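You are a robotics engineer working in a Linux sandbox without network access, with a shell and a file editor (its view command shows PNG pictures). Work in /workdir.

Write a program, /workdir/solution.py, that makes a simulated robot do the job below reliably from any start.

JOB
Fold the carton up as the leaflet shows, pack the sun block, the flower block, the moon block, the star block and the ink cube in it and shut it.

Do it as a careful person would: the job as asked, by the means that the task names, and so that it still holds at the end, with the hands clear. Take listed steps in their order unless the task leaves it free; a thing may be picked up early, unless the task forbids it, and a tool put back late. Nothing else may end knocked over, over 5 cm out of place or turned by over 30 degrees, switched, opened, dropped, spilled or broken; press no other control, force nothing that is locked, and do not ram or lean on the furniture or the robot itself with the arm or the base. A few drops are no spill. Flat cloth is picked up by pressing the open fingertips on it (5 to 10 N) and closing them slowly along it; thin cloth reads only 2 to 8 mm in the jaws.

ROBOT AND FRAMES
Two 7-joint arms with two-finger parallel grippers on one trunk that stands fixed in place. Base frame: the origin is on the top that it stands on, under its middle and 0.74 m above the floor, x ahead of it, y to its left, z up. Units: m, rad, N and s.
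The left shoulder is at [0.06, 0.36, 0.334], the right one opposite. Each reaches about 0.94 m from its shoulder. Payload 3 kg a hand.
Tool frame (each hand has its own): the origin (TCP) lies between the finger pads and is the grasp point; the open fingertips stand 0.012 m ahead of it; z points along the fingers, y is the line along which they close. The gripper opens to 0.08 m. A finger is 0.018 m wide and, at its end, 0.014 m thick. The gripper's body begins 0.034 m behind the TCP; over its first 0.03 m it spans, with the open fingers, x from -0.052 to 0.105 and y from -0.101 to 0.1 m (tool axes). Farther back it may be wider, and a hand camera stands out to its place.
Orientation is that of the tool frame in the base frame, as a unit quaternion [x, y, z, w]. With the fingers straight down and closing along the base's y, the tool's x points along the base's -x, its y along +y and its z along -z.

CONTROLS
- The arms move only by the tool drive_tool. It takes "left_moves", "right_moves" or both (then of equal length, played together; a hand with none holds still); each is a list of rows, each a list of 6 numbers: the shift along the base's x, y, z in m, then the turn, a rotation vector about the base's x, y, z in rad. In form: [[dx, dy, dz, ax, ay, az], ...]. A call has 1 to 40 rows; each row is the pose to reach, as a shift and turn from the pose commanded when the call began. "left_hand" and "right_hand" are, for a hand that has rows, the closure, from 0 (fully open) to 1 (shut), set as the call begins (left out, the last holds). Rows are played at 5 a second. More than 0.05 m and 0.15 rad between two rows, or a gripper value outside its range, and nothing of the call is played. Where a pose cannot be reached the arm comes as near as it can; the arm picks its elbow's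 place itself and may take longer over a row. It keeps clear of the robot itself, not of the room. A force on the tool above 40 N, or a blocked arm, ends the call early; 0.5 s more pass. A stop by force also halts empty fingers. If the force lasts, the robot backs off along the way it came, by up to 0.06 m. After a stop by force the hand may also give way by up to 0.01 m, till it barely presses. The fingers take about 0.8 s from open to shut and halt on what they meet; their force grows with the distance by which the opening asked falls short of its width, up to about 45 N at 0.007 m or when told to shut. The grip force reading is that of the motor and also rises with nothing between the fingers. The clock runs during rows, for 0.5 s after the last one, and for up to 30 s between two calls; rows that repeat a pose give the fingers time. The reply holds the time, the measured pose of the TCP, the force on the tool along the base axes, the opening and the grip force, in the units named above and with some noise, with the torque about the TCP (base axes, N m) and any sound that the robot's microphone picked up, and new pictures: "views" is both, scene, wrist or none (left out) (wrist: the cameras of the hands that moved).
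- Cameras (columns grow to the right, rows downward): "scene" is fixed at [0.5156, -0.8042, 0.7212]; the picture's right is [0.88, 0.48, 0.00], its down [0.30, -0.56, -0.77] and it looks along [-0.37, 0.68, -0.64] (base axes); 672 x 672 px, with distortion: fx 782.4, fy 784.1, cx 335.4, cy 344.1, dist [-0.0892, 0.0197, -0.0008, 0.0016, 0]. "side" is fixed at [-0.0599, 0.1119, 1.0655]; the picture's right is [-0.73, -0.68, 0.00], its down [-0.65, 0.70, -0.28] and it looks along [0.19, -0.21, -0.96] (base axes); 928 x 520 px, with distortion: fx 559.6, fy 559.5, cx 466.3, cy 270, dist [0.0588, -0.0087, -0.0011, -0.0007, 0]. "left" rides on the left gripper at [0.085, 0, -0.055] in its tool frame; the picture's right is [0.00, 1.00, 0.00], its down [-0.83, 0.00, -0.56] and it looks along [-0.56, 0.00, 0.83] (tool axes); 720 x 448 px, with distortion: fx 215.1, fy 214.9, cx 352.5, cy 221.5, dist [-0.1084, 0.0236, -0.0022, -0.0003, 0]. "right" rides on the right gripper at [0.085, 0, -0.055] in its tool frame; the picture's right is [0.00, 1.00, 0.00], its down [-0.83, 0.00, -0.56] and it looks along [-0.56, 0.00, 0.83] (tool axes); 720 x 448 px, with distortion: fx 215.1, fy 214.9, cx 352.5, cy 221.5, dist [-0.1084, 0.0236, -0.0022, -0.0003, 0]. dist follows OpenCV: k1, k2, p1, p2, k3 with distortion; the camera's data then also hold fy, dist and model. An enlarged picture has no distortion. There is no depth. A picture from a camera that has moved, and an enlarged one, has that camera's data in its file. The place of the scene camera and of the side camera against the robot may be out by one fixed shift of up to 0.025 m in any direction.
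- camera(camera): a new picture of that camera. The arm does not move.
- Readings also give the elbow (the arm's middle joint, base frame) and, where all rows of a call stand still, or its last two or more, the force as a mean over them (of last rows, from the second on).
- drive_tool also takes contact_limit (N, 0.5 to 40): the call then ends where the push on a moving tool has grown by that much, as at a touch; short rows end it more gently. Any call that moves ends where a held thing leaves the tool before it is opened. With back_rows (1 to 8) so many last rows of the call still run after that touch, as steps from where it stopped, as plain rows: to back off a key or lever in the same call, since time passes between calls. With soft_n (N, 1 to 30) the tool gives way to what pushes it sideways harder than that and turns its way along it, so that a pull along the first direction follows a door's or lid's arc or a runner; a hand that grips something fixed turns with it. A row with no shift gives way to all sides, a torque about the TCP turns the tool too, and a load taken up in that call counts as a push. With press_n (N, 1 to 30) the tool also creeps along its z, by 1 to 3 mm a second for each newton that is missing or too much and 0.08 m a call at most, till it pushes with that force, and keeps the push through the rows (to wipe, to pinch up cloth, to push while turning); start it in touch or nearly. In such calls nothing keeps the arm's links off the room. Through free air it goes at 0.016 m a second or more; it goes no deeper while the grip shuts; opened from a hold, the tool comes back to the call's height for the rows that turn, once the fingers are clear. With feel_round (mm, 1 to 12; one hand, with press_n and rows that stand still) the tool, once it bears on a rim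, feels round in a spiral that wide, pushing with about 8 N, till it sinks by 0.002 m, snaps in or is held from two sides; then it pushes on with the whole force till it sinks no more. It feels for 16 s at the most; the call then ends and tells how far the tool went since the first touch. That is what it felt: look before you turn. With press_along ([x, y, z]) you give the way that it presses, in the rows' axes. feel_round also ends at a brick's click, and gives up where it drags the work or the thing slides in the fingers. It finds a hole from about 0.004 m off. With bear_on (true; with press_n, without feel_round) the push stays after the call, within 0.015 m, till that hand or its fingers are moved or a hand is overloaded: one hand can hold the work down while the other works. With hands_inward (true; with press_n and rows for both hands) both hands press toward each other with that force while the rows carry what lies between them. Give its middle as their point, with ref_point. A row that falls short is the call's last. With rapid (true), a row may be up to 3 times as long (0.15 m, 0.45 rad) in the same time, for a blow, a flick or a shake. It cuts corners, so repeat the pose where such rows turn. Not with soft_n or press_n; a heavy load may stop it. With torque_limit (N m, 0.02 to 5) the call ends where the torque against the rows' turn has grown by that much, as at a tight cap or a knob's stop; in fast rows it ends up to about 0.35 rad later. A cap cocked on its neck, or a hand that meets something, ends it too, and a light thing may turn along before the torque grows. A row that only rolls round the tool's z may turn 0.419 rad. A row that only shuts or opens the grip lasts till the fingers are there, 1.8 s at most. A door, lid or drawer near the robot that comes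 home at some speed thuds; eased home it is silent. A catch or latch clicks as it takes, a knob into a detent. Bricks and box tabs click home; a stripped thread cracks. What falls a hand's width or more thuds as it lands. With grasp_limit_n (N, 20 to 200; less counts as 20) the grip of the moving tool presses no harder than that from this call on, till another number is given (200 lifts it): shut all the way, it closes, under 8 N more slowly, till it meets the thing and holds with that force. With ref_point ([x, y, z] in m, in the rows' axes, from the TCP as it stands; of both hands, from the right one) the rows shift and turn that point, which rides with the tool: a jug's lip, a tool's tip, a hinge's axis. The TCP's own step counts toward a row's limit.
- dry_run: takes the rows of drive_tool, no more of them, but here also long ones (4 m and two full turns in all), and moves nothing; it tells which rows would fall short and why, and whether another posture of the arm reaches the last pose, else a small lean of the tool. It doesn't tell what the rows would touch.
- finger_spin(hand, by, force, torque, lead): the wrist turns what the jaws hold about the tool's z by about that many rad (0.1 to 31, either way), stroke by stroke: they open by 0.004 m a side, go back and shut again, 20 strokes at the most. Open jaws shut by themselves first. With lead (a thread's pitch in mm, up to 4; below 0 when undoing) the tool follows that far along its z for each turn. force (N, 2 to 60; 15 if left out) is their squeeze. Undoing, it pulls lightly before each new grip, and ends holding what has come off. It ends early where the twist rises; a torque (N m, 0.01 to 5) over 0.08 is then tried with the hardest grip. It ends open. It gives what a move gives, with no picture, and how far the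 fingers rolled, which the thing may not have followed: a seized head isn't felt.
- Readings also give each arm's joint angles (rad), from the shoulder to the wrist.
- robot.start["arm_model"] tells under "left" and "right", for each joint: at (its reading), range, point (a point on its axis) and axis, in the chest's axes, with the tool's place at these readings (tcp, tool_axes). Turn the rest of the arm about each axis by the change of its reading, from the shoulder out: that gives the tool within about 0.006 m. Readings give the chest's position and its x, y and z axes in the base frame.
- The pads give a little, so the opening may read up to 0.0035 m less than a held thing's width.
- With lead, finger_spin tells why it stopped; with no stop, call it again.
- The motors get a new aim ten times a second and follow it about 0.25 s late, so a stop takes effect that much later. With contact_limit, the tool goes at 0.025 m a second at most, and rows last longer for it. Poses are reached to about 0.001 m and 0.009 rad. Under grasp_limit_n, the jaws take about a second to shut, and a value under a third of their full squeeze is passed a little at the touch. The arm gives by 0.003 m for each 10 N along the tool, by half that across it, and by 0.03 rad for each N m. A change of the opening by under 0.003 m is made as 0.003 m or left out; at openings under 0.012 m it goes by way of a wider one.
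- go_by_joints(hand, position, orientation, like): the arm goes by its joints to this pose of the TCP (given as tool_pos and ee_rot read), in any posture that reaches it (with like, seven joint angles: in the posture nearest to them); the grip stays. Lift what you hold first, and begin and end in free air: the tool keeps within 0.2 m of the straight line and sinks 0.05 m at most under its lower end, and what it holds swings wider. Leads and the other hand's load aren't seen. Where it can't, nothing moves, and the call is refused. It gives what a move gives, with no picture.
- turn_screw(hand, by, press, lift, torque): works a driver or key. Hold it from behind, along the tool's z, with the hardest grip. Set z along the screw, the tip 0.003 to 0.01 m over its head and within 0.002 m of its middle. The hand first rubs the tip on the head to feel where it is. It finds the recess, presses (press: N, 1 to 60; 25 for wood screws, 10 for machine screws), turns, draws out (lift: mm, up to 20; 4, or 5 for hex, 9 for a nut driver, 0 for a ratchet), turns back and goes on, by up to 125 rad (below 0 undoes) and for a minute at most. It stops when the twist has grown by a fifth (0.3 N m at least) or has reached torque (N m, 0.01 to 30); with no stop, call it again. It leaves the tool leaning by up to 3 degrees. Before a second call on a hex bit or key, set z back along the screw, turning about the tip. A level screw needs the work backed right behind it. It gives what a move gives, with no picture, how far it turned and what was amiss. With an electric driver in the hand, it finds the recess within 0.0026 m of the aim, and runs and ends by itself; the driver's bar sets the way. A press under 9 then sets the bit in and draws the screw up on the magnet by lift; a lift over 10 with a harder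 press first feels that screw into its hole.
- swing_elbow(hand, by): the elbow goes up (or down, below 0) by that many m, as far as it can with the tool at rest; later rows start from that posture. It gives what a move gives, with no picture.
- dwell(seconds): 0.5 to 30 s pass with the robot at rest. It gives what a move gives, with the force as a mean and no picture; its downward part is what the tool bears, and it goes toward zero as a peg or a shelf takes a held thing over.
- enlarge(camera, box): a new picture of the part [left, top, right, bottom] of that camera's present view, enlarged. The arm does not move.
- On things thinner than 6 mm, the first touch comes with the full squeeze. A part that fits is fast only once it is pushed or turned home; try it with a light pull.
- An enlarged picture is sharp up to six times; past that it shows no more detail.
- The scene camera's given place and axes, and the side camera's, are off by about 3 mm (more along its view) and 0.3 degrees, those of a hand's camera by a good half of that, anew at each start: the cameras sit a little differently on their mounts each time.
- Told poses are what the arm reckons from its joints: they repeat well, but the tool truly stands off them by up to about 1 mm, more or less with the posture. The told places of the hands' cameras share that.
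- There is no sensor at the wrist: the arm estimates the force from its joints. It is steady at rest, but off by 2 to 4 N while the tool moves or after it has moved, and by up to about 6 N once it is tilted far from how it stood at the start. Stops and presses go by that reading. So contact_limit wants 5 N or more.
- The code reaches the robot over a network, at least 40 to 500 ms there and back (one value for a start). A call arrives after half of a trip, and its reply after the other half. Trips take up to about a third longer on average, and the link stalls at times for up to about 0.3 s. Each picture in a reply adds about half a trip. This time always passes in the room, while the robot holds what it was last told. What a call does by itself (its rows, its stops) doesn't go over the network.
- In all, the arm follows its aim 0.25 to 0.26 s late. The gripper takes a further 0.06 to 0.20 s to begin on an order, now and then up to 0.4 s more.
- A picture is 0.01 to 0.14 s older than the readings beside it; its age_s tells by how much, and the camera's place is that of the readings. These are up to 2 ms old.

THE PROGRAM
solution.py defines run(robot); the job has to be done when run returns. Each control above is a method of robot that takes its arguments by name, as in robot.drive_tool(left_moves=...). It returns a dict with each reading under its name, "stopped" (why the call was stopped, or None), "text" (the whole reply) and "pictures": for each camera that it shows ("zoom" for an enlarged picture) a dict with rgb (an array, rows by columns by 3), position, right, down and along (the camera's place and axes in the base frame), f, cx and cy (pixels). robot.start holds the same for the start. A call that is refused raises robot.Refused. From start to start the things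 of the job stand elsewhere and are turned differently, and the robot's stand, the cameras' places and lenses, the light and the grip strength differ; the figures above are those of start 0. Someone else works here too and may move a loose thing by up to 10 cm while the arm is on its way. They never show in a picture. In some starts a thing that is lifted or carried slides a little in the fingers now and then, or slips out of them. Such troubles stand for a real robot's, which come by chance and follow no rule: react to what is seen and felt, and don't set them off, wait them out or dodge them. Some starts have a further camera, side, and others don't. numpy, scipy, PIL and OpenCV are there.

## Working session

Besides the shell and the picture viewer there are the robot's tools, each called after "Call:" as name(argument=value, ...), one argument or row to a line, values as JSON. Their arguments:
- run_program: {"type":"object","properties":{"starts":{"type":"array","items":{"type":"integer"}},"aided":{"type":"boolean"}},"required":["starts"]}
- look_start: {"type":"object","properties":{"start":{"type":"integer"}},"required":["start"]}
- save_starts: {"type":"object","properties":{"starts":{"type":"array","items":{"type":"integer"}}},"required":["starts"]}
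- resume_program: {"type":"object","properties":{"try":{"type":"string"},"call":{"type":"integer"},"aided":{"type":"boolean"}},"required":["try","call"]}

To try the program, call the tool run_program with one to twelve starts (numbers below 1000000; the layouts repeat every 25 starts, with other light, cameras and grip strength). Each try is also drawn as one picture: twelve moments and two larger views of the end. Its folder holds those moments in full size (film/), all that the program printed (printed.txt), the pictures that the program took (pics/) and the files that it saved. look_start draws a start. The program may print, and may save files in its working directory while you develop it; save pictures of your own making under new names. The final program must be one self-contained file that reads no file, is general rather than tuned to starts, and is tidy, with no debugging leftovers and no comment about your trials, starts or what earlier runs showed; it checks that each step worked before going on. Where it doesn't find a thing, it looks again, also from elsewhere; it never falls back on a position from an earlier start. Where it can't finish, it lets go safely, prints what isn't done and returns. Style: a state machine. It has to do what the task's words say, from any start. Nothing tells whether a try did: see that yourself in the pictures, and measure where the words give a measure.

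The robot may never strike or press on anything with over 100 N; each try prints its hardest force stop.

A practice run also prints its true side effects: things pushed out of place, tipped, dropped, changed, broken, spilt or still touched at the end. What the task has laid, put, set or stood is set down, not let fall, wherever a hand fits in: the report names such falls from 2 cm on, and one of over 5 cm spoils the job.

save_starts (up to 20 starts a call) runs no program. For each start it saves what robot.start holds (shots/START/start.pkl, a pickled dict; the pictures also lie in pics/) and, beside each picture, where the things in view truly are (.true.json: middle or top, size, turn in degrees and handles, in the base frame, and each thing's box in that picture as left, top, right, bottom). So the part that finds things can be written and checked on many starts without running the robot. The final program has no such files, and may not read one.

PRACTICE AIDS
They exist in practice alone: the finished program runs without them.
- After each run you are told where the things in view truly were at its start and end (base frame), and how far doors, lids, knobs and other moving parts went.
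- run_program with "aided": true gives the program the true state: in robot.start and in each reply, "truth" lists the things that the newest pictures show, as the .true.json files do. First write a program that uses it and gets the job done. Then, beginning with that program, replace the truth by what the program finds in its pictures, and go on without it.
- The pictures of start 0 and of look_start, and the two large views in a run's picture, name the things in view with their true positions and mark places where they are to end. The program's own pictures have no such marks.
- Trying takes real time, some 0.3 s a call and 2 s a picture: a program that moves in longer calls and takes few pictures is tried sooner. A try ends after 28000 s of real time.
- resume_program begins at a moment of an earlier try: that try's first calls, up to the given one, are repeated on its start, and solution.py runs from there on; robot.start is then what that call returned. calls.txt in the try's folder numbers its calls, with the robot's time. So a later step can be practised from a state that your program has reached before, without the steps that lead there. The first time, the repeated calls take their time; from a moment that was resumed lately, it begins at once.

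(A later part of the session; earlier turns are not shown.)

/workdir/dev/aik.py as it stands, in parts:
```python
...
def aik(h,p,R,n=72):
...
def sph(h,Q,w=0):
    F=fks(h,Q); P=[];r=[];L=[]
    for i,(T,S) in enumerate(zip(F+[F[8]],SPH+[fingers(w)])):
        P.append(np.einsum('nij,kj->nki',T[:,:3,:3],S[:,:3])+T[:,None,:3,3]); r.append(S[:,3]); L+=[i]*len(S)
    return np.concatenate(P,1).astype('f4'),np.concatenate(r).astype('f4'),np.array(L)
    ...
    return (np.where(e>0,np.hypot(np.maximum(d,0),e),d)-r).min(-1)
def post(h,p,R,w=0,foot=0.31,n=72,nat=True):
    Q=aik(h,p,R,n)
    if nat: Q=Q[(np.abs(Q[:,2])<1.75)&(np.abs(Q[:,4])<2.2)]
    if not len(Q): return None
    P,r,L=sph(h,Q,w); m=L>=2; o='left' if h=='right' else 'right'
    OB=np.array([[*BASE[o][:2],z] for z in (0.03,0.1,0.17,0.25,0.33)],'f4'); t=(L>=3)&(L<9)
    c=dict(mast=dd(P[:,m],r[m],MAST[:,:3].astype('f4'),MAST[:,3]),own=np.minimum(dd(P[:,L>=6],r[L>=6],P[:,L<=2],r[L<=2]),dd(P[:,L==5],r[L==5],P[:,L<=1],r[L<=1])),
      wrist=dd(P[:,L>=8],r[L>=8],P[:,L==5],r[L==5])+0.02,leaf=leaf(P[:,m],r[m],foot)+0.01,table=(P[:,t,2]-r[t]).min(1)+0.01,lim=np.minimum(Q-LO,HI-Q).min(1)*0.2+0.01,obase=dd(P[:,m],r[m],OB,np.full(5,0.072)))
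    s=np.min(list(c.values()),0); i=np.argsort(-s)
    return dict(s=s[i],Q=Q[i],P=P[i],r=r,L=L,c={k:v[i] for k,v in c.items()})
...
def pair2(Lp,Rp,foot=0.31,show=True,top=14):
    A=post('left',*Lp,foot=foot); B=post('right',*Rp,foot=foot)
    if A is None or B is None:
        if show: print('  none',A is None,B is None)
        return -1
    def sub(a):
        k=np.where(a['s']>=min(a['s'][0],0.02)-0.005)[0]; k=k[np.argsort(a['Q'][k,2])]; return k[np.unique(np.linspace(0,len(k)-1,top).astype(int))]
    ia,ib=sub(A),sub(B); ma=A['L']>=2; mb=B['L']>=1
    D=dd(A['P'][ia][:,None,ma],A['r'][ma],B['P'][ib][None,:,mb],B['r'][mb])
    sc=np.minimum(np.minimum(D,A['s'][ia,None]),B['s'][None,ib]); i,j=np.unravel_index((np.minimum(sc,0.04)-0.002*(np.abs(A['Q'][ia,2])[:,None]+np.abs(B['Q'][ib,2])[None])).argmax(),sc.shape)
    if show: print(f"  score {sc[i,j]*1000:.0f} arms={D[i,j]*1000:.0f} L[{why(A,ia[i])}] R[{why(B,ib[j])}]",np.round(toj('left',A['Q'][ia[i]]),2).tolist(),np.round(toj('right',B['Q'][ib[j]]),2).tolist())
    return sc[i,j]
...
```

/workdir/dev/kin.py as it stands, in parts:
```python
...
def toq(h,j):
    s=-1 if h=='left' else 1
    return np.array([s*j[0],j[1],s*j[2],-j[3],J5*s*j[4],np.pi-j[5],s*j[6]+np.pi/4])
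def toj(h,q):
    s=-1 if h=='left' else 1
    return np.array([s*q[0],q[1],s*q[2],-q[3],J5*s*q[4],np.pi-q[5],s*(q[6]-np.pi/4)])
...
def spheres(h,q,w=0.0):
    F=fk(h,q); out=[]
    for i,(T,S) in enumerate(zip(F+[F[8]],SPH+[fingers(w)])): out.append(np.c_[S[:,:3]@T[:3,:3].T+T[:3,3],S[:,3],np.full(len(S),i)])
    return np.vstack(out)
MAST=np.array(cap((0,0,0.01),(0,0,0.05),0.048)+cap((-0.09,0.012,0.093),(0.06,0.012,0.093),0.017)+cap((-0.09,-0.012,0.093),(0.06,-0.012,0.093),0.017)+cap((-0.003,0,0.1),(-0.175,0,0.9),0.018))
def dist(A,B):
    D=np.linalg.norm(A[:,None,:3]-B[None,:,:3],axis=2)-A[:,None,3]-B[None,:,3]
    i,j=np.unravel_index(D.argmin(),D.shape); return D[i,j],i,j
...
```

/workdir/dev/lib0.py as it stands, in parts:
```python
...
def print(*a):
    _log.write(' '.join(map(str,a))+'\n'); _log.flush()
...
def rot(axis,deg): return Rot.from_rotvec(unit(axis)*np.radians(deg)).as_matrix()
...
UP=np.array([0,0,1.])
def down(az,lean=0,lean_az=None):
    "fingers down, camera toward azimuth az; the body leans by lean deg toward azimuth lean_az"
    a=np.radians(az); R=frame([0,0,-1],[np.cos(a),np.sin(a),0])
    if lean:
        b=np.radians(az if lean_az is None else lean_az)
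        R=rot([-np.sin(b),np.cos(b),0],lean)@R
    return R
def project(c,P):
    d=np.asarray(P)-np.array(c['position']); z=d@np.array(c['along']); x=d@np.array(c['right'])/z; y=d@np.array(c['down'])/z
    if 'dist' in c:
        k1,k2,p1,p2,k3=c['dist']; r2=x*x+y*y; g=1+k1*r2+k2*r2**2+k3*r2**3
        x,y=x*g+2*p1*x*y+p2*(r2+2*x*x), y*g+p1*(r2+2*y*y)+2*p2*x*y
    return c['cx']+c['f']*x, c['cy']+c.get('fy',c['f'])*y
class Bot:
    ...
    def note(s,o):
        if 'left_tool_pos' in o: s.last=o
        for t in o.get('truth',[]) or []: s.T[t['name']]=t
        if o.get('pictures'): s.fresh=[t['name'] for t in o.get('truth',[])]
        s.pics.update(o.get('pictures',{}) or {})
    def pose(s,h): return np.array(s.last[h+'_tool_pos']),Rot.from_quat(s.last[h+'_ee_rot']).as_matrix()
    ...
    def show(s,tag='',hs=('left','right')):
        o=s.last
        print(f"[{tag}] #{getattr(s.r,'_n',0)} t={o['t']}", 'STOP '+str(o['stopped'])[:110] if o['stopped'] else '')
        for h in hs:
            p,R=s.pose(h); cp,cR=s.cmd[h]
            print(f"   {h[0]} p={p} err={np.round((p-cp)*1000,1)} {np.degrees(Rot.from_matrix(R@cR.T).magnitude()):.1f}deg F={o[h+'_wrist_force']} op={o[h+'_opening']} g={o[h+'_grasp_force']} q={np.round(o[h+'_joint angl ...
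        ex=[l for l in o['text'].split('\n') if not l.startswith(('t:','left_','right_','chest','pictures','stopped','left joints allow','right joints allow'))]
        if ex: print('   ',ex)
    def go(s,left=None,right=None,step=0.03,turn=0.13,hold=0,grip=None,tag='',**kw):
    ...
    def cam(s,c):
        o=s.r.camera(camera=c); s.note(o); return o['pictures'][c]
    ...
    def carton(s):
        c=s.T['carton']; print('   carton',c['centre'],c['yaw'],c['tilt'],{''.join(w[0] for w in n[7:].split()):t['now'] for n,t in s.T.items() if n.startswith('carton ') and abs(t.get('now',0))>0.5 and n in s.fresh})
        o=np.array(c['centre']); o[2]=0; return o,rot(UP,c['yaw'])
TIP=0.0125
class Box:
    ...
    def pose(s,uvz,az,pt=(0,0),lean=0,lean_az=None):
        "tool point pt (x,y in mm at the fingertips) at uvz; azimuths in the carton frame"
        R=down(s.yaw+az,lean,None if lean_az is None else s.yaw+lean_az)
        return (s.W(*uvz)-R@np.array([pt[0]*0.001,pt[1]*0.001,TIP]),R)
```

Call:
run_program(
  starts=[0],
  aided=true,
)

```text
start 0: the program ran to its end; ended at 47 s after 34 calls; force stops 3, the hardest at 40 N; side effects: none; picture: runs/020_start0/film.png
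truly, at the start (base frame, m): carton middle [0.136, -0.174, 0.002], turned 165.0 degrees; sun block middle [0.053, 0.096, 0.014], turned -85.0 degrees; carton inside top [0.136, -0.175, 0.003], turned 165.0 degrees; flower block middle [0.114, 0.101, 0.014], turned -85.0 degrees; moon block middle [0.236, 0.111, 0.014], turned -85.0 degrees; star block middle [0.296, 0.116, 0.014], turned -85.0 degrees; ink cube middle [0.175, 0.106, 0.014], turned -85.0 degrees; yellow t-shirt middle [0.481, 0.299, 0.036], its own corners (two of the hem, then the upper outer ends) [[0.402, 0.295, 0.005], [0.474, 0.303, 0.005], [0.53, 0.201, 0.005], [0.426, 0.376, 0.005]], the middle of its top edge [0.565, 0.276, 0.009], 20% lying open; blue basket middle [0.478, 0.29, 0.04], turned -90.0 degrees; box folding leaflet middle [0.461, -0.238, 0.133], turned -96.0 degrees
truly, at the end (base frame, m): carton middle [0.137, -0.181, 0.002], turned 166.0 degrees; sun block middle [0.053, 0.096, 0.014], turned -85.0 degrees; carton inside top [0.136, -0.183, 0.003], turned 166.0 degrees; flower block middle [0.114, 0.101, 0.014], turned -85.0 degrees; moon block middle [0.236, 0.111, 0.014], turned -85.0 degrees; star block middle [0.296, 0.116, 0.014], turned -85.0 degrees; ink cube middle [0.175, 0.106, 0.014], turned -85.0 degrees; carton front wall middle [0.16, -0.088, 0.002], turned to 0.0 degrees (shut 90.0, open 0.0); carton wall top middle [0.166, -0.061, 0.002], turned to -0.0 degrees (shut 90.0, open 0.0); carton left side middle [0.24, -0.207, 0.002], turned to 0.2 degrees (shut 90.0, open 0.0); carton left front ear middle [0.263, -0.112, 0.002], turned to 0.0 degrees (shut 90.0, open 0.0); carton inner wall middle [0.173, -0.034, 0.002], turned to -0.0 degrees (shut 90.0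, open 0.0); carton right side middle [0.034, -0.156, 0.002], turned to 0.2 degrees (shut 90.0, open 0.0); carton back wall middle [0.114, -0.275, 0.002], turned to -0.0 degrees (shut 90.0, open 0.0); carton right front ear middle [0.057, -0.062, 0.002], turned to 0.0 degrees (shut 90.0, open 0.0); carton left back ear middle [0.217, -0.3, 0.002], turned to 0.2 degrees (shut 90.0, open 0.0)
truly, parts that move: carton front wall turns from 90 (shut) to 0 (open) degrees: -0 at the start, -0 to -0 on the way, 0 at the end; carton left side turns from 90 (shut) to 0 (open) degrees: -0 at the start, -0 to 0.2 on the way, 0.2 at the end; carton wall top turns from 90 (shut) to 0 (open) degrees: -0 at the start, -0 to -0 on the way, -0 at the end; carton left front ear turns from 90 (shut) to 0 (open) degrees: -0 at the start, -0 to -0 on the way, 0 at the end; carton inner wall turns from 90 (shut) to 0 (open) degrees: 0 at the start, 0 to 0 on the way, -0 at the end; carton right side turns from 90 (shut) to 0 (open) degrees: -0 at the start, -0 to 0.2 on the way, 0.2 at the end; carton back wall turns from 90 (shut) to 0 (open) degrees: -0 at the start, -0 to -0 on the way, -0 at the end; carton right front ear turns from 90 (shut) to 0 (open) degrees: -0 at the start, -0 to -0 on the way, 0 at the end
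```

```bash
cd /workdir; cat $(ls -td runs/*|head -1)/log.txt | cut -c1-120 | sed 's/op=.*//' | tr '\n' ' ' | sed 's/\[\([a-z+-]\)/\n[\1/g'
```

```text
[] #2 t=2.4     l p=[0.3998 0.2001 0.4   ] err=
[-0.2  0.1  0. ] 0.2deg F=[0.7, -1.4, -1.6]     r p=[ 0.4998 -0.3507  0.4196] err=
[-0.2 -0.7 -0.4] 0.2deg F=
[-0.3, 0.3, 0.9]  [] #3 t=7.5     l p=[ 0.1598 -0.1498  0.03  ] err=
[-0.2  0.2  0. ] 0.3deg F=[0.1, -1.3, 0.4]     carton [0.136, -0.174, 0.002] 165.0 0 {} 
[press 0.009 0.004] #5 t=10.6     l p=[ 0.1604 -0.1501  0.0154] err=[ 0.4 -0.1  6.4] 0.2deg F=
[-0.6, 5.7, 15.3]  
[+x] #6 t=12.2 STOP stopped in row 6 (left hand): the force on the tool passed its limit at 40 N (the readings are from     l p=[ 0.1724 -0.1522  0.0155] err=
[-17.6  -2.2   6.5] 0.2deg F=
[-0.5, -0.3, -0.8]      ['stops so far: 1, the hardest at 40 N']    carton [0.143, -0.175, 0.002] 164.0 0 {} 
[-x] #8 t=13.7     l p=[ 0.1631 -0.1513  0.0151] err=[ 3.1 -1.3  6.1] 0.3deg F=[5.9, -0.5, 14.0]      ['stops so far: 1, the hardest at 40 N']    carton [0.137, -0.175, 0.002] 165.0 0 {} 
[press 0.013 0.004] #10 t=16.1     l p=[ 0.1599 -0.1497  0.0154] err=
[-0.1  0.3  2.4] 0.2deg F=[0.4, 0.7, 5.6]      ['stops so far: 1, the hardest at 40 N'] 
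[+x] #11 t=18.3     l p=[ 0.1896 -0.1501  0.0154] err=
[-0.4 -0.1  2.4] 0.2deg F=
[-4.6, -1.5, 9.8]      ['stops so far: 1, the hardest at 40 N']    carton [0.148, -0.176, 0.002] 164.0 0 {} 
[-x] #13 t=20.5     l p=[ 0.1614 -0.1496  0.0153] err=[1.4 0.4 2.3] 0.2deg F=[3.7, -0.3, 9.7]      ['stops so far: 1, the hardest at 40 N']    carton [0.134, -0.176, 0.002] 165.0 0 {} 
[press 0.009 0.02] #15 t=22.9     l p=[ 0.16   -0.1497  0.0153] err=[0.  0.3 6.3] 0.2deg F=
[-0.4, 4.1, 17.6]      ['stops so far: 1, the hardest at 40 N'] 
[+x] #16 t=23.9 STOP stopped in row 2 (left hand): the force on the tool passed its limit at 40 N (the readings are from    l p=[ 0.17   -0.1511  0.0155] err=
[-20.   -1.1   6.5] 0.2deg F=
[-1.0, 1.2, 4.9]      ['stops so far: 2, the hardest at 40 N']    carton [0.139, -0.177, 0.002] 165.0 0 {} 
[-x] #18 t=24.8     l p=[ 0.1631 -0.1516  0.0152] err=[ 3.1 -1.6  6.2] 0.4deg F=[6.2, -0.8, 13.2]      ['stops so far: 2, the hardest at 40 N']    carton [0.135, -0.178, 0.002] 165.0 0 {} 
[press 0.009 0.001] #20 t=27.6     l p=[ 0.1597 -0.1498  0.0151] err=
[-0.3  0.2  6.1] 0.1deg F=
[-0.3, 3.8, 14.7]      ['stops so far: 2, the hardest at 40 N'] 
[+x] #21 t=29.5 STOP stopped in row 7 (left hand): the force on the tool passed its limit at 40 N (the readings are from    l p=[ 0.162  -0.1512  0.0155] err=
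[-28.   -1.2   6.5] 0.1deg F=
[-1.1, -0.8, 0.2]      ['stops so far: 3, the hardest at 40 N']    carton [0.136, -0.178, 0.002] 165.0 0 {} 
[-x] #23 t=31.5     l p=[ 0.1619 -0.1512  0.0153] err=[ 1.9 -1.2  6.3] 0.3deg F=[1.8, 1.6, 14.6]      ['stops so far: 3, the hardest at 40 N']    carton [0.136, -0.178, 0.002] 165.0 0 {} 
[twist] #25 t=34.2     l p=[ 0.1603 -0.1518  0.0153] err=[ 0.3 -1.8  6.3] 1.3deg F=[0.6, 0.6, 15.5]      ['stops so far: 3, the hardest at 40 N']    carton [0.137, -0.181, 0.002] 168.0 0 {} 
[twist] #27 t=36.6     l p=[ 0.1599 -0.153   0.0152] err=
[-0.1 -3.   6.2] 0.8deg F=
[-3.1, -3.8, 16.1]      ['stops so far: 3, the hardest at 40 N']    carton [0.136, -0.18, 0.002] 166.0 0 {} [] #29 t=38.5     l p=[ 0.1597 -0.1496  0.03  ] err=
[-0.3  0.4  0. ] 0.1deg F=
[-1.8, 0.1, -0.8]      ['stops so far: 3, the hardest at 40 N'] 
[lean] #30 t=41.0     l p=[ 0.1596 -0.1499  0.0178] err=
[-0.4  0.1  5.8] 0.4deg F=
[-0.9, 1.5, 14.8]      ['stops so far: 3, the hardest at 40 N'] 
[+x] #31 t=43.2     l p=[ 0.1878 -0.1516  0.0177] err=
[-2.2 -1.6  5.7] 0.5deg F=
[-6.2, 0.0, 10.9]      ['stops so far: 3, the hardest at 40 N']    carton [0.157, -0.182, 0.002] 165.0 0 {} 
[-x] #33 t=45.4     l p=[ 0.1626 -0.1507  0.0178] err=[ 2.6 -0.7  5.8] 0.4deg F=[5.0, 0.1, 10.8]      ['stops so far: 3, the hardest at 40 N']    carton [0.138, -0.182, 0.002] 166.0 0 {} [] #35 t=46.9     l p=[ 0.1599 -0.1499  0.0601] err=
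[-0.1  0.1  0.1] 0.4deg F=
[-0.5, -2.6, -1.1]      ['stops so far: 3, the hardest at 40 N'] 
```

```bash
cd /workdir; sed -i 's/^TIP=0.0125/TIP=0.0131/' dev/lib0.py; python3 - <<'EOF'
import re
s=open('/workdir/dev/lib0.py').read()
s=s.replace('''print(f"   {h[0]} p={p} err={np.round((p-cp)*1000,1)} {np.degrees(Rot.from_matrix(R@cR.T).magnitude()):.1f}deg F={o[h+'_wrist_force']} op={o[h+'_opening']} g={o[h+'_grasp_force']} q={np.round(o[h+'_joint angles'],2)}")''',
'''f=lambda a,n=1:' '.join(f'{x:.{n}f}' for x in a)
            print(f"   {h[0]} p={f(p*1000,0)} e={f((p-cp)*1000)} F={f(o[h+'_wrist_force'],0)} op={o[h+'_opening']*1000:.0f}"+(f" q={f(o[h+'_joint angles'])}" if not tag or o['stopped'] or 'out of' in o['text'] else ''))''')
s=s.replace("'left joints allow',","'left joints allow','stops so far',")
open('/workdir/dev/lib0.py','w').write(s)
EOF
cat > dev/e8.py <<'EOF'
def run(robot):
    b=Bot(robot)
    B=Box(0.2443,-0.093,-165)
    def rep(): b.note(robot.enlarge(camera='left',box=[60,40,660,413])); b.carton()
    def P(s,u,z,v=20): return B.pose((s*u,v,z),0,(-s*9.5,0))
    b.go(left=[P(1,136,200)],right=[(np.array([0.5,-0.05,0.38]),down(200)),P(-1,136,300)],grip={'left':0.4,'right':0.4})
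    def both(seq,**kw): return b.go(left=[P(1,*a) for a in seq],right=[P(-1,*a) for a in seq],hold=1,**kw)
    both([(136,10)])
    both([(136,0.7),(132,0.7),(130,0.7),(128,0.7)],step=0.003,tag='edge')
    both([(128,6)],step=0.003,tag='lifted'); rep()
    B=Box(0.24,-0.135,180)
    both([(128,6)],step=0.01,turn=0.05,tag='carried'); rep()
    both([(128,14)],step=0.003,tag='lifted'); rep()
    for u in (123,121,119):
        both([(u,14)],step=0.001,tag=f'sq {u}'); rep()
    both([(126,14),(134,14),(134,0.7)],step=0.002,tag=f'rel'); rep()
    b.cam('scene')
EOF
cat dev/lib0.py dev/e8.py > solution.py; cat > lg <<'EOF'
#!/bin/bash
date; cat $(ls -td /workdir/runs/*|head -1)/log.txt | cut -c1-260 | tail -${1:-200}
EOF
chmod +x lg
```

```text
(no output)
```

Call:
run_program(
  starts=[20],
  aided=true,
)

```text
start 20: the program ran to its end; ended at 27 s after 18 calls; force stops 0; side effects: gift box left side is still touched; gift box left back ear is still touched; picture: runs/021_start20/film.png
truly, at the start (base frame, m): carton middle [0.244, -0.093, 0.002], turned -165.0 degrees; sun block middle [0.041, 0.163, 0.014], turned -95.0 degrees; carton inside top [0.245, -0.095, 0.003], turned -165.0 degrees; flower block middle [0.102, 0.158, 0.014], turned -95.0 degrees; moon block middle [0.223, 0.149, 0.014], turned -95.0 degrees; star block middle [0.284, 0.144, 0.014], turned -95.0 degrees; ink cube middle [0.162, 0.153, 0.014], turned -95.0 degrees; box folding leaflet middle [0.515, -0.046, 0.133], turned -88.0 degrees; yellow t-shirt middle [0.481, 0.35, 0.036], its own corners (two of the hem, then the upper outer ends) [[0.402, 0.345, 0.005], [0.474, 0.353, 0.005], [0.53, 0.251, 0.005], [0.426, 0.426, 0.005]], the middle of its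 top edge [0.565, 0.327, 0.009], 20% lying open; blue basket middle [0.478, 0.34, 0.04], turned -90.0 degrees; carton left side middle [0.347, -0.066, 0.002], turned to -0.0 degrees (shut 90.0, open 0.0); carton left front ear middle [0.322, 0.028, 0.002], turned to -0.0 degrees (shut 90.0, open 0.0); carton left back ear middle [0.371, -0.159, 0.002], turned to 0.0 degrees (shut 90.0, open 0.0); order tray middle [0.162, 0.153, 0.005], turned -5.0 degrees
truly, at the end (base frame, m): carton middle [0.242, -0.094, 0.002], turned -165.0 degrees; carton inside top [0.242, -0.096, 0.003], turned -165.0 degrees; flower block middle [0.102, 0.158, 0.014], turned -95.0 degrees; moon block middle [0.223, 0.149, 0.014], turned -95.0 degrees; star block middle [0.284, 0.144, 0.014], turned -95.0 degrees; ink cube middle [0.162, 0.153, 0.014], turned -95.0 degrees; carton left back ear middle [0.369, -0.159, 0.002], turned to 0.0 degrees (shut 90.0, open 0.0); carton right side middle [0.139, -0.122, 0.002], turned to 0.0 degrees (shut 90.0, open 0.0); carton right back ear middle [0.164, -0.214, 0.002], turned to 0.0 degrees (shut 90.0, open 0.0); carton left side middle [0.344, -0.067, 0.002], turned to -0.0 degrees (shut 90.0, open 0.0); carton left lid wing middle [0.383, -0.253, 0.002], turned to 0.0 degrees (shut 90.0, open 0.0); carton back wall middle [0.267, -0.187, 0.002], turned to 0.0 degrees (shut 90.0, open 0.0); carton right front ear middle [0.114, -0.027, 0.002], turned to 0.0 degrees (shut 90.0, open 0.0); carton lid middle [0.29, -0.275, 0.002], turned to -0.0 degrees (shut 90.0, open 0.0); box folding leaflet middle [0.515, -0.046, 0.133], turned -88.0 degrees; carton right lid wing middle [0.199, -0.303, 0.002], turned to 0.0 degrees (shut 90.0, open 0.0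)
truly, parts that move: carton left side turns from 90 (shut) to 0 (open) degrees: -0 at the start, -0 to -0 on the way, -0 at the end; carton left front ear turns from 90 (shut) to 0 (open) degrees: -0 at the start, -0 to -0 on the way, 0 at the end; carton left back ear turns from 90 (shut) to 0 (open) degrees: 0 at the start, 0 to 0 on the way, 0 at the end; carton right side turns from 90 (shut) to 0 (open) degrees: -0 at the start, -0 to -0 on the way, 0 at the end; carton right back ear turns from 90 (shut) to 0 (open) degrees: 0 at the start, 0 to 0 on the way, 0 at the end; carton right front ear turns from 90 (shut) to 0 (open) degrees: -0 at the start, -0 to -0 on the way, 0 at the end; carton back wall turns from 90 (shut) to 0 (open) degrees: -0 at the start, -0 to -0 on the way, 0 at the end; carton right lid wing turns from 90 (shut) to 0 (open) degrees: 0 at the start, 0 to 0 on the way, 0 at the end
```

```bash
/workdir/lg
```

```text
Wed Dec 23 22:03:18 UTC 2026
[] #2 t=5.8 
   l p=109 -150 213 e=-0.1 -0.1 0.0 F=-1 1 -1 op=48 q=-0.3 -0.4 1.7 2.3 0.5 0.8 1.4
   r p=390 -75 313 e=-0.4 -0.1 0.0 F=1 1 1 op=48 q=0.5 -0.3 0.2 2.5 0.1 1.0 0.4
[] #3 t=9.4 
   l p=109 -150 23 e=-0.2 -0.2 -0.5 F=0 0 1 op=48 q=-1.1 -0.6 2.7 2.3 0.7 0.4 1.2
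   r p=390 -75 23 e=0.4 -0.4 -0.1 F=2 -1 0 op=48 q=0.6 0.4 0.1 2.6 -0.2 0.2 0.6
[edge] #4 t=11.9 
   l p=116 -149 14 e=-0.5 -0.8 -0.1 F=-1 0 -0 op=48
   r p=382 -77 14 e=-0.3 -0.1 -0.2 F=0 -1 -1 op=48
[lifted] #5 t=13.1 
   l p=116 -148 19 e=-0.4 0.2 -0.3 F=-0 -0 -0 op=48
   r p=382 -77 19 e=-0.3 -0.5 0.1 F=1 -0 1 op=48
   carton [0.242, -0.094, 0.002] -165.0 0 {}
[carried] #7 t=15.7 
   l p=102 -155 19 e=0.0 0.0 -0.4 F=1 0 -1 op=48
   r p=378 -155 19 e=0.0 -0.4 -0.3 F=0 0 0 op=48
   carton [0.242, -0.094, 0.002] -165.0 0 {}
[lifted] #9 t=17.4 
   l p=102 -155 27 e=-0.3 0.2 -0.3 F=-1 0 -1 op=48
   r p=378 -155 27 e=0.1 -0.2 -0.2 F=1 -0 -1 op=48
   carton [0.242, -0.094, 0.002] -165.0 0 {}
[sq 123] #11 t=19.4 
   l p=107 -155 27 e=-0.2 0.2 -0.3 F=-2 -0 -1 op=48
   r p=373 -155 27 e=0.6 -0.3 0.1 F=1 -1 -0 op=48
   carton [0.242, -0.094, 0.002] -165.0 0 {}
[sq 121] #13 t=20.8 
   l p=109 -155 27 e=-0.2 -0.1 -0.4 F=-2 -0 -0 op=48
   r p=370 -155 27 e=-0.1 -0.2 -0.1 F=1 -0 -1 op=48
   carton [0.242, -0.094, 0.002] -165.0 0 {}
[sq 119] #15 t=22.3 
   l p=111 -156 27 e=-0.6 -0.5 -0.4 F=-2 0 -0 op=48
   r p=368 -155 27 e=-0.1 0.0 -0.3 F=1 -1 -0 op=48
   carton [0.242, -0.094, 0.002] -165.0 0 {}
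[rel] #17 t=26.3 
   l p=97 -155 14 e=0.1 0.2 -0.2 F=1 1 0 op=48
   r p=384 -155 16 e=0.1 -0.3 1.8 F=-1 -2 5 op=48
   carton [0.242, -0.094, 0.002] -165.0 0 {}
```

```bash
cd /workdir; cat > dev/e8.py <<'EOF'
def run(robot):
    b=Bot(robot)
    B=Box(0.2443,-0.093,-165); dz={1:0,-1:0}
    def rep(): b.note(robot.enlarge(camera='left',box=[60,40,660,413])); b.carton()
    def P(s,u,z,v=20): return B.pose((s*u,v,z+dz[s]),0,(-s*9.5,0))
    b.go(left=[P(1,136,100)],right=[(np.array([0.5,-0.05,0.38]),down(200)),P(-1,136,300)],grip={'left':0.4,'right':0.4})
    def both(seq,**kw): return b.go(left=[P(1,*a) for a in seq],right=[P(-1,*a) for a in seq],hold=1,**kw)
    both([(136,6)])
    both([(136,-2)],step=0.002,tag='touch')
    for s,h in ((1,'left'),(-1,'right')): dz[s]=(b.pose(h)[0][2]-TIP)*1000
    print(dz)
    both([(136,0.3),(132,0.3),(130,0.3),(128,0.3)],step=0.003,tag='edge')
    both([(128,6)],step=0.003,tag='lifted'); rep()
    B=Box(0.24,-0.135,180)
    both([(128,6)],step=0.01,turn=0.05,tag='carried'); rep()
    both([(128,14)],step=0.003,tag='lifted'); rep()
    for u in (123,121,119):
        both([(u,14)],step=0.001,tag=f'sq {u}'); rep()
    both([(126,14),(134,14),(134,0.7)],step=0.002,tag=f'rel'); rep()
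EOF
cat dev/lib0.py dev/e8.py > solution.py
```

```text
(no output)
```

Call:
run_program(
  starts=[20],
  aided=true,
)

```text
start 20: the program ran to its end; ended at 28 s after 18 calls; force stops 0; side effects: none; picture: runs/022_start20/film.png
truly, at the start (base frame, m): carton middle [0.244, -0.093, 0.002], turned -165.0 degrees; sun block middle [0.041, 0.163, 0.014], turned -95.0 degrees; carton inside top [0.245, -0.095, 0.003], turned -165.0 degrees; flower block middle [0.102, 0.158, 0.014], turned -95.0 degrees; moon block middle [0.223, 0.149, 0.014], turned -95.0 degrees; star block middle [0.284, 0.144, 0.014], turned -95.0 degrees; ink cube middle [0.162, 0.153, 0.014], turned -95.0 degrees; box folding leaflet middle [0.515, -0.046, 0.133], turned -88.0 degrees; yellow t-shirt middle [0.481, 0.35, 0.036], its own corners (two of the hem, then the upper outer ends) [[0.402, 0.345, 0.005], [0.474, 0.353, 0.005], [0.53, 0.251, 0.005], [0.426, 0.426, 0.005]], the middle of its top edge [0.565, 0.327, 0.009], 20% lying open; blue basket middle [0.478, 0.34, 0.04], turned -90.0 degrees; carton left side middle [0.347, -0.066, 0.002], turned to -0.0 degrees (shut 90.0, open 0.0); carton left front ear middle [0.322, 0.028, 0.002], turned to -0.0 degrees (shut 90.0, open 0.0); carton left back ear middle [0.371, -0.159, 0.002], turned to 0.0 degrees (shut 90.0, open 0.0); order tray middle [0.162, 0.153, 0.005], turned -5.0 degrees
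truly, at the end (base frame, m): carton middle [0.241, -0.135, 0.002], turned 180.0 degrees; carton inside top [0.241, -0.137, 0.003], turned 180.0 degrees; flower block middle [0.102, 0.158, 0.014], turned -95.0 degrees; moon block middle [0.223, 0.149, 0.014], turned -95.0 degrees; star block middle [0.284, 0.144, 0.014], turned -95.0 degrees; ink cube middle [0.162, 0.153, 0.014], turned -95.0 degrees; carton left side middle [0.347, -0.135, 0.004], turned to 6.1 degrees (shut 90.0, open 0.0); carton right side middle [0.134, -0.135, 0.003], turned to 3.8 degrees (shut 90.0, open 0.0); carton right back ear middle [0.135, -0.231, 0.003], turned to 0.0 degrees (shut 90.0, open 0.0); carton left back ear middle [0.346, -0.231, 0.004], turned to -0.0 degrees (shut 90.0, open 0.0); carton left front ear middle [0.347, -0.038, 0.004], turned to -0.0 degrees (shut 90.0, open 0.0); carton right front ear middle [0.135, -0.037, 0.003], turned to -0.1 degrees (shut 90.0, open 0.0); carton back wall middle [0.24, -0.231, 0.002], turned to -0.2 degrees (shut 90.0, open 0.0); carton right lid wing middle [0.145, -0.325, 0.002], turned to 0.3 degrees (shut 90.0, open 0.0); carton left lid wing middle [0.336, -0.325, 0.002], turned to 0.0 degrees (shut 90.0, open 0.0); box folding leaflet middle [0.515, -0.046, 0.133], turned -88.0 degrees
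truly, parts that move: carton left side turns from 90 (shut) to 0 (open) degrees: -0 at the start, -0 to 19.5 on the way, 6.1 at the end; carton left front ear turns from 90 (shut) to 0 (open) degrees: -0 at the start, -0 to -0 on the way, -0 at the end; carton left back ear turns from 90 (shut) to 0 (open) degrees: 0 at the start, 0 to 0 on the way, -0 at the end; carton right side turns from 90 (shut) to 0 (open) degrees: -0 at the start, -0 to 16.9 on the way, 3.8 at the end; carton right back ear turns from 90 (shut) to 0 (open) degrees: 0 at the start, 0 to 0 on the way, 0 at the end; carton right front ear turns from 90 (shut) to 0 (open) degrees: -0 at the start, -0.1 to -0 on the way, -0.1 at the end; carton back wall turns from 90 (shut) to 0 (open) degrees: -0 at the start, -0.8 to 0.5 on the way, -0.2 at the end; carton right lid wing turns from 90 (shut) to 0 (open) degrees: 0 at the start, 0 to 0.3 on the way, 0.3 at the end
```

```bash
/workdir/lg
```

```text
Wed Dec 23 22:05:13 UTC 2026
[] #2 t=6.9 
   l p=109 -150 113 e=0.1 -0.5 -0.4 F=0 1 -0 op=48 q=1.9 0.3 -0.4 2.4 0.2 0.5 1.6
   r p=390 -75 313 e=0.3 -0.2 0.2 F=-0 0 1 op=48 q=0.5 -0.3 0.2 2.5 0.1 1.0 0.4
[] #3 t=9.7 
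   l p=109 -150 19 e=0.4 0.2 -0.2 F=-1 0 0 op=48 q=1.8 0.5 -0.2 2.3 0.4 0.3 1.5
   r p=390 -75 19 e=-0.5 -0.4 -0.0 F=0 -1 0 op=48 q=0.6 0.4 0.1 2.6 -0.2 0.2 0.6
[touch] #4 t=11.3 
   l p=109 -150 13 e=-0.0 -0.1 2.2 F=-0 1 5 op=48
   r p=390 -75 13 e=-0.3 -0.2 1.5 F=-0 -2 4 op=48
{1: np.float64(0.1999999999999988), -1: np.float64(-0.5000000000000004)}
[edge] #5 t=13.2 
   l p=114 -148 13 e=-2.5 -0.5 -0.4 F=-7 -2 -1 op=48
   r p=385 -76 14 e=2.6 0.4 0.7 F=7 1 0 op=48
[lifted] #6 t=14.4 
   l p=114 -149 19 e=-2.6 -0.7 -0.5 F=-6 -2 -2 op=48
   r p=385 -76 19 e=2.3 0.2 0.2 F=9 2 -0 op=48
   carton [0.244, -0.093, 0.007] -165.0 0 {'bw': -0.8}
[carried] #8 t=17.0 
   l p=100 -155 19 e=-2.8 -0.4 -0.3 F=-5 1 -0 op=48
   r p=380 -155 19 e=2.5 -0.3 0.5 F=7 0 -1 op=48
   carton [0.24, -0.135, 0.008] 180.0 1 {'bw': -0.8}
[lifted] #10 t=18.6 
   l p=100 -155 27 e=-2.5 0.2 -0.4 F=-8 0 -1 op=48
   r p=380 -155 28 e=2.7 0.0 1.1 F=8 -1 -0 op=48
   carton [0.24, -0.135, 0.016] 180.0 1 {'bw': -0.8}
[sq 123] #12 t=20.7 
   l p=100 -155 27 e=-8.0 -0.1 -0.4 F=-20 1 -0 op=48
   r p=379 -155 29 e=6.7 0.0 2.2 F=20 -1 -1 op=48
   carton [0.24, -0.135, 0.016] 180.0 1 {'bw': -0.8}
[sq 121] #14 t=22.1 
   l p=99 -155 26 e=-10.2 0.0 -0.9 F=-23 2 -1 op=48
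   r p=379 -155 29 e=8.4 0.4 2.3 F=24 -3 -0 op=48
   carton [0.24, -0.135, 0.016] 180.0 1 {'bw': -0.8}
[sq 119] #16 t=23.5 
   l p=100 -155 27 e=-11.3 0.2 -0.5 F=-23 2 -1 op=48
   r p=378 -155 30 e=9.9 0.1 3.1 F=24 -2 0 op=48
   carton [0.24, -0.135, 0.002] 180.0 0 {'ls': 19.5, 'rs': 16.9}
[rel] #18 t=27.5 
   l p=96 -156 14 e=-0.4 -0.6 -0.4 F=0 0 1 op=48
   r p=384 -155 13 e=0.0 0.4 -0.3 F=0 -1 1 op=48
   carton [0.241, -0.135, 0.002] 180.0 0 {'ls': 6.1, 'rs': 3.8}
```

```bash
cd /workdir/dev; cat > box.py <<'EOF'
from aik import *
TIP=0.0131
class Box:
    def __init__(s,x,y,yaw): s.o=np.array([x,y,0.]); s.yaw=yaw; s.C=rot(UP,yaw)
    def W(s,u,v,z): return s.o+s.C@np.array([u,v,z])*0.001
    def pose(s,uvz,az,pt=(0,0),lean=0,lean_az=None):
        R=down(s.yaw+az,lean,None if lean_az is None else s.yaw+lean_az)
        return (s.W(*uvz)-R@np.array([pt[0]*0.001,pt[1]*0.001,TIP]),R)
def chk(jl,jr,wl=0,wr=0):
    A=spheres('left',toq('left',np.array(jl)),wl); B=spheres('right',toq('right',np.array(jr)),wr); d,i,j=dist(A,B); print(f'{d*1000:.0f} L{A[i,4]:.0f} R{B[j,4]:.0f}',A[i,:3],B[j,:3], 'mast',dist(A[A[:,4]>1],MAST)[0].round(3))
EOF
cat > t.py <<'EOF'
from box import *
chk([1.99,0.48,-0.52,2.39,0.63,0.4,1.19],[0.99,0.35,-0.08,2.66,0.44,0.31,-2.93])
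chk([1.84,0.56,-0.3,2.3,0.47,0.34,1.4],[1.15,0.26,-0.22,2.78,0.48,0.12,0.21],.048,.048)
chk([1.83,0.45,-0.38,2.36,0.43,0.39,1.35],[1.17,0.23,-0.33,2.69,0.33,0.24,0.27],.048,.048)
B=Box(0.24,-0.135,180)
for u,z,ll,lr in ((130,0,0,0),(84,25,0,0),(84,25,10,10),(62,22,0,0),(62,22,15,15),(62,22,20,25),(52,8,20,25)):
    print(u,z,ll,lr); pair2((*B.pose((u,20,z),0,(-9.5,0),ll,0),.048),(*B.pose((-u,20,z),0,(9.5,0),lr,180),.048),foot=0.42)
EOF
python3 t.py
```

```text
-29 L5 R5 [0.164 0.003 0.253] [ 0.217 -0.039  0.253] mast 0.035
-36 L5 R5 [ 0.145 -0.033  0.223] [ 0.196 -0.064  0.246] mast 0.022
-32 L5 R5 [ 0.179 -0.017  0.259] [ 0.234 -0.055  0.271] mast 0.04
130 0 0 0
  score 29 arms=43 L[mast=33] R[leaf=29] [1.51, 0.55, -0.02, 2.29, 0.03, 0.31, 1.47] [0.41, 0.37, 0.07, 2.71, -0.39, 0.06, 0.87]
84 25 0 0
  score 25 arms=25 L[] R[] [1.32, 0.49, 0.07, 2.29, -0.09, 0.36, 1.47] [-0.25, 0.33, 0.64, 2.77, -1.08, 0.22, 1.43]
84 25 10 10
  score 45 arms=45 L[] R[] [1.49, 0.49, -0.08, 2.29, -0.4, 0.36, 1.79] [-0.68, 0.58, 1.01, 2.69, -1.01, 0.52, 1.27]
62 22 0 0
  score -19 arms=-19 L[] R[] [1.33, 0.5, 0.03, 2.28, -0.04, 0.36, 1.39] [0.03, 0.27, 0.4, 2.82, -1.01, 0.12, 1.43]
62 22 15 15
  score 21 arms=21 L[] R[] [1.47, 0.51, -0.09, 2.26, -0.6, 0.38, 1.95] [-0.76, 0.69, 1.07, 2.7, -1.02, 0.62, 1.27]
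62 22 20 25
  score 42 arms=44 L[] R[] [1.33, 0.52, 0.06, 2.23, -0.89, 0.49, 2.2] [-1.01, 1.3, 1.22, 2.56, -1.24, 1.21, 1.35]
52 8 20 25
  score 25 arms=25 L[mast=28 table=28] R[] [1.95, 0.64, -0.51, 2.28, -0.19, 0.28, 1.71] [1.17, 0.38, -0.47, 2.64, 0.76, 0.67, -0.02]
```

```bash
cd /workdir; ls runs/018_start20/film; cat > dev/t.py <<'EOF'
from box import *
import pickle,glob
c=pickle.load(open('../shots/20/start.pkl','rb'))['pictures']['scene']
f=sorted(glob.glob('../runs/018_start20/film/*'))
im=cv2.imread(f[-3]); print(f[-3],im.shape); im=cv2.resize(im,(672,672)); o=im.copy()
for h,j in (('left',[1.84,0.56,-0.3,2.3,0.47,0.34,1.4]),('right',[1.07,0.37,-0.23,2.61,0.45,0.19,0.15])):
    for s in spheres(h,toq(h,np.array(j)),0.048):
        if s[4] in (5,6,7):
            u,v,z=project(c,s[:3]); cv2.circle(im,(int(u),int(v)),int(s[3]*c['f']/z),(0,0,255) if h=='left' else (255,0,0),1)
cv2.imwrite('../v/m.png',np.hstack([o,im]))
EOF
cd dev; python3 t.py
```

```text
00_34s.png
01_42s.png
02_42s.png
03_48s.png
04_54s.png
05_54s.png
06_61s.png
07_61s.png
08_68s.png
09_89s.png
10_89s.png
11_89s.png
../runs/018_start20/film/09_89s.png (400, 640, 3)
```

View /workdir/v/m.png

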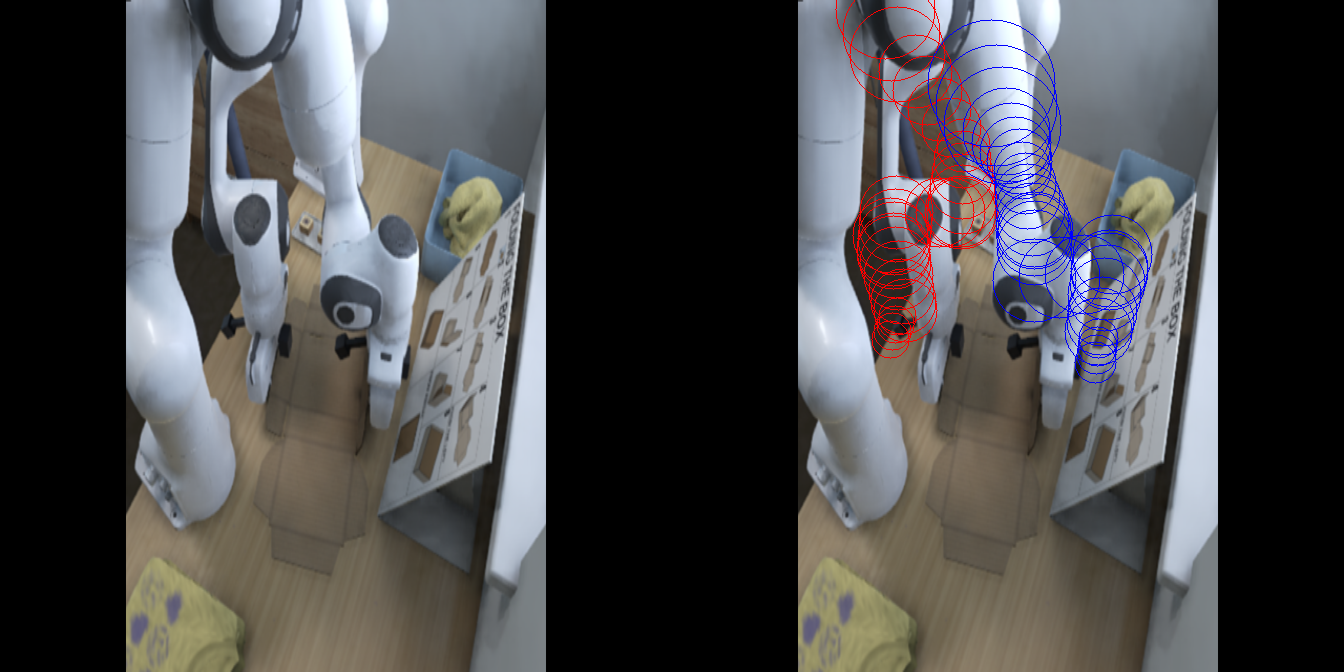

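```bash
cd /workdir; cat > dev/t.py <<'EOF'
from box import *
import pickle,glob
c=pickle.load(open('../shots/20/start.pkl','rb'))['pictures']['scene']
f=sorted(glob.glob('../runs/018_start20/film/*'))
im=cv2.imread(f[-3])[:,120:520]; im=cv2.resize(im,(672,672)); ims=[im.copy(),im.copy(),im.copy()]
for k in (0,1):
  for h,j in (('left',[1.84,0.56,-0.3,2.3,0.47,0.34,1.4]),('right',[1.07,0.37,-0.23,2.61,0.45,0.19,0.15])):
    j=np.array(j)
    if k==0: S=spheres(h,toq(h,j),0.048)
    else:
        o='left' if h=='right' else 'right'; S=spheres(o,toq(o,j),0.048); S[:,1]*=-1
    for s in S:
        if s[4] in (5,6):
            u,v,z=project(c,s[:3]); cv2.circle(ims[k+1],(int(u),int(v)),int(s[3]*c['f']/z),(0,0,255) if h=='left' else (255,0,0),1)
cv2.imwrite('../v/m.png',np.hstack([i[:480,:600] for i in ims]))
EOF
cd dev; python3 t.py
```

```text
(no output)
```

View /workdir/v/m.png

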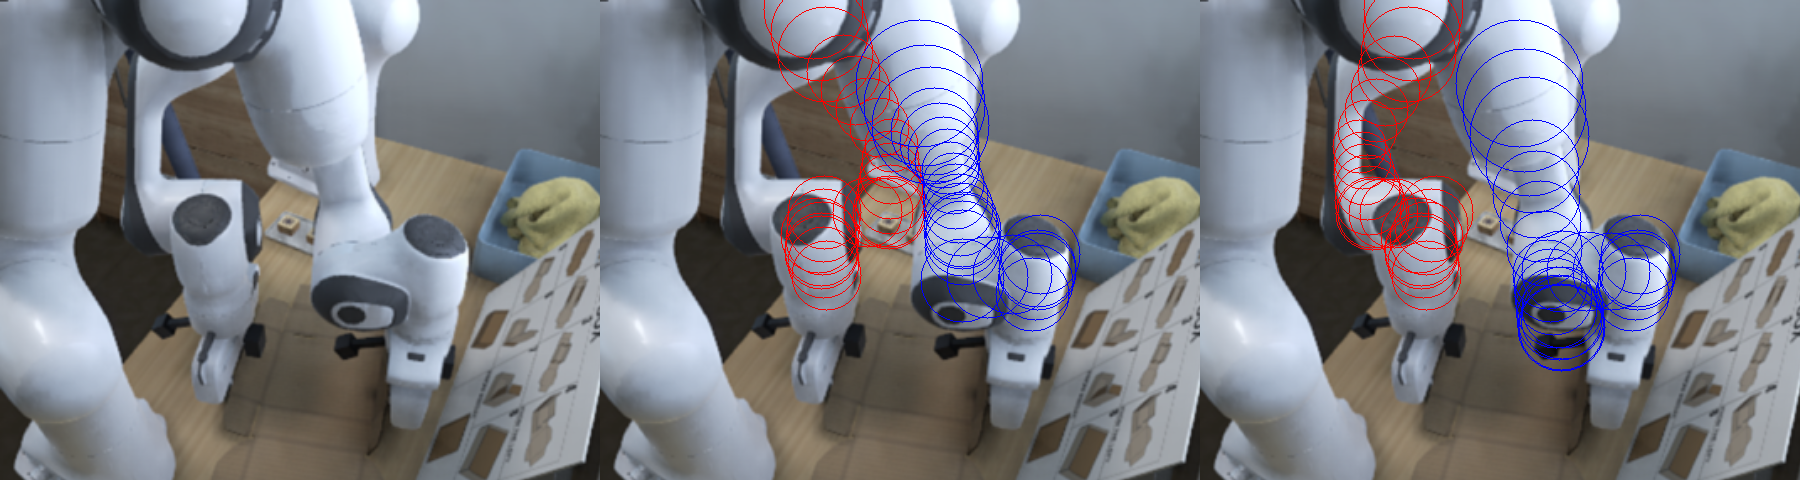

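```bash
cd /workdir/dev; python3 - <<'EOF'
s=open('aik.py').read()
s=s.replace("def post(h,p,R,w=0,foot=0.31,n=72,nat=True):\n    Q=aik(h,p,R,n)","MY=np.diag([1,-1,1.])\ndef post(h,p,R,w=0,foot=0.31,n=72,nat=True):\n    mir=h=='left'\n    if mir: p=MY@p; R=MY@R@MY\n    Q=aik('right',p,R,n)")
s=s.replace("P,r,L=sph(h,Q,w); m=L>=2;","P,r,L=sph('right',Q,w)\n    if mir: P[...,1]*=-1\n    m=L>=2;")
s=s.replace("toj('left',A['Q']","toj('right',A['Q']")
open('aik.py','w').write(s)
s=open('box.py').read()
s=s.replace("A=spheres('left',toq('left',np.array(jl)),wl);","A=spheres('right',toq('right',np.array(jl)),wl); A[:,1]*=-1;")
open('box.py','w').write(s)
EOF
cat > t.py <<'EOF'
from box import *
chk([1.99,0.48,-0.52,2.39,0.63,0.4,1.19],[0.99,0.35,-0.08,2.66,0.44,0.31,-2.93])
chk([1.84,0.56,-0.3,2.3,0.47,0.34,1.4],[1.15,0.26,-0.22,2.78,0.48,0.12,0.21],.048,.048)
chk([1.83,0.45,-0.38,2.36,0.43,0.39,1.35],[1.17,0.23,-0.33,2.69,0.33,0.24,0.27],.048,.048)
chk([1.7,0.41,-0.24,2.39,-0.19,0.39,1.91],[-0.13,0.53,0.75,2.61,-0.78,0.43,-2.06])
chk([1.77,0.46,-0.25,2.26,-0.21,0.49,2.],[0.95,0.49,-0.24,2.3,0.4,0.75,0.1])
B=Box(0.24,-0.135,180)
for u,z,ll,lr in ((130,0,0,0),(84,25,0,0),(84,25,10,10),(62,22,0,0),(62,22,15,15),(62,22,20,25),(52,8,20,25)):
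    print(u,z,ll,lr); pair2((*B.pose((u,20,z),0,(-9.5,0),ll,0),.048),(*B.pose((-u,20,z),0,(9.5,0),lr,180),.048),foot=0.42)
EOF
python3 t.py
```

```text
1 L6 R5 [ 0.137 -0.091  0.26 ] [ 0.217 -0.039  0.253] mast 0.033
13 L6 R5 [ 0.089 -0.091  0.225] [ 0.196 -0.064  0.246] mast 0.017
11 L6 R5 [ 0.138 -0.105  0.266] [ 0.234 -0.055  0.271] mast 0.04
48 L6 R5 [ 0.102 -0.133  0.227] [ 0.246 -0.136  0.241] mast 0.003
44 L8 R0 [ 0.117 -0.245  0.113] [ 0.06  -0.36   0.101] mast 0.0
130 0 0 0
  score 26 arms=29 L[mast=32 lim=26] R[leaf=29] [0.94, 0.63, 0.47, 2.25, -0.71, 0.41, 2.0] [0.62, 0.37, -0.02, 2.72, 0.14, 0.05, 0.46]
84 25 0 0
  score 25 arms=25 L[] R[] [1.37, 0.49, 0.03, 2.29, -0.04, 0.36, 1.43] [-0.25, 0.33, 0.64, 2.77, -1.08, 0.22, 1.43]
84 25 10 10
  score 35 arms=36 L[] R[] [1.31, 0.5, 0.08, 2.27, -0.57, 0.4, 1.92] [1.22, 0.28, -0.47, 2.73, 0.71, 0.38, 0.06]
62 22 0 0
  score -19 arms=-19 L[] R[] [1.38, 0.5, -0.01, 2.28, 0.02, 0.36, 1.35] [0.03, 0.27, 0.4, 2.82, -1.01, 0.12, 1.43]
62 22 15 15
  score 21 arms=21 L[] R[] [1.53, 0.51, -0.14, 2.27, -0.55, 0.37, 1.92] [0.74, 0.24, -0.05, 2.76, 0.48, 0.39, 0.22]
62 22 20 25
  score 26 arms=44 L[mast=27 lim=26] R[] [1.7, 0.54, -0.29, 2.27, -0.58, 0.37, 2.0] [0.55, 0.29, 0.06, 2.66, 0.41, 0.6, 0.22]
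52 8 20 25
  score 25 arms=25 L[mast=33 table=28 lim=26] R[] [1.68, 0.58, -0.29, 2.25, -0.59, 0.34, 2.0] [0.51, 0.32, 0.12, 2.67, 0.42, 0.55, 0.22]
```

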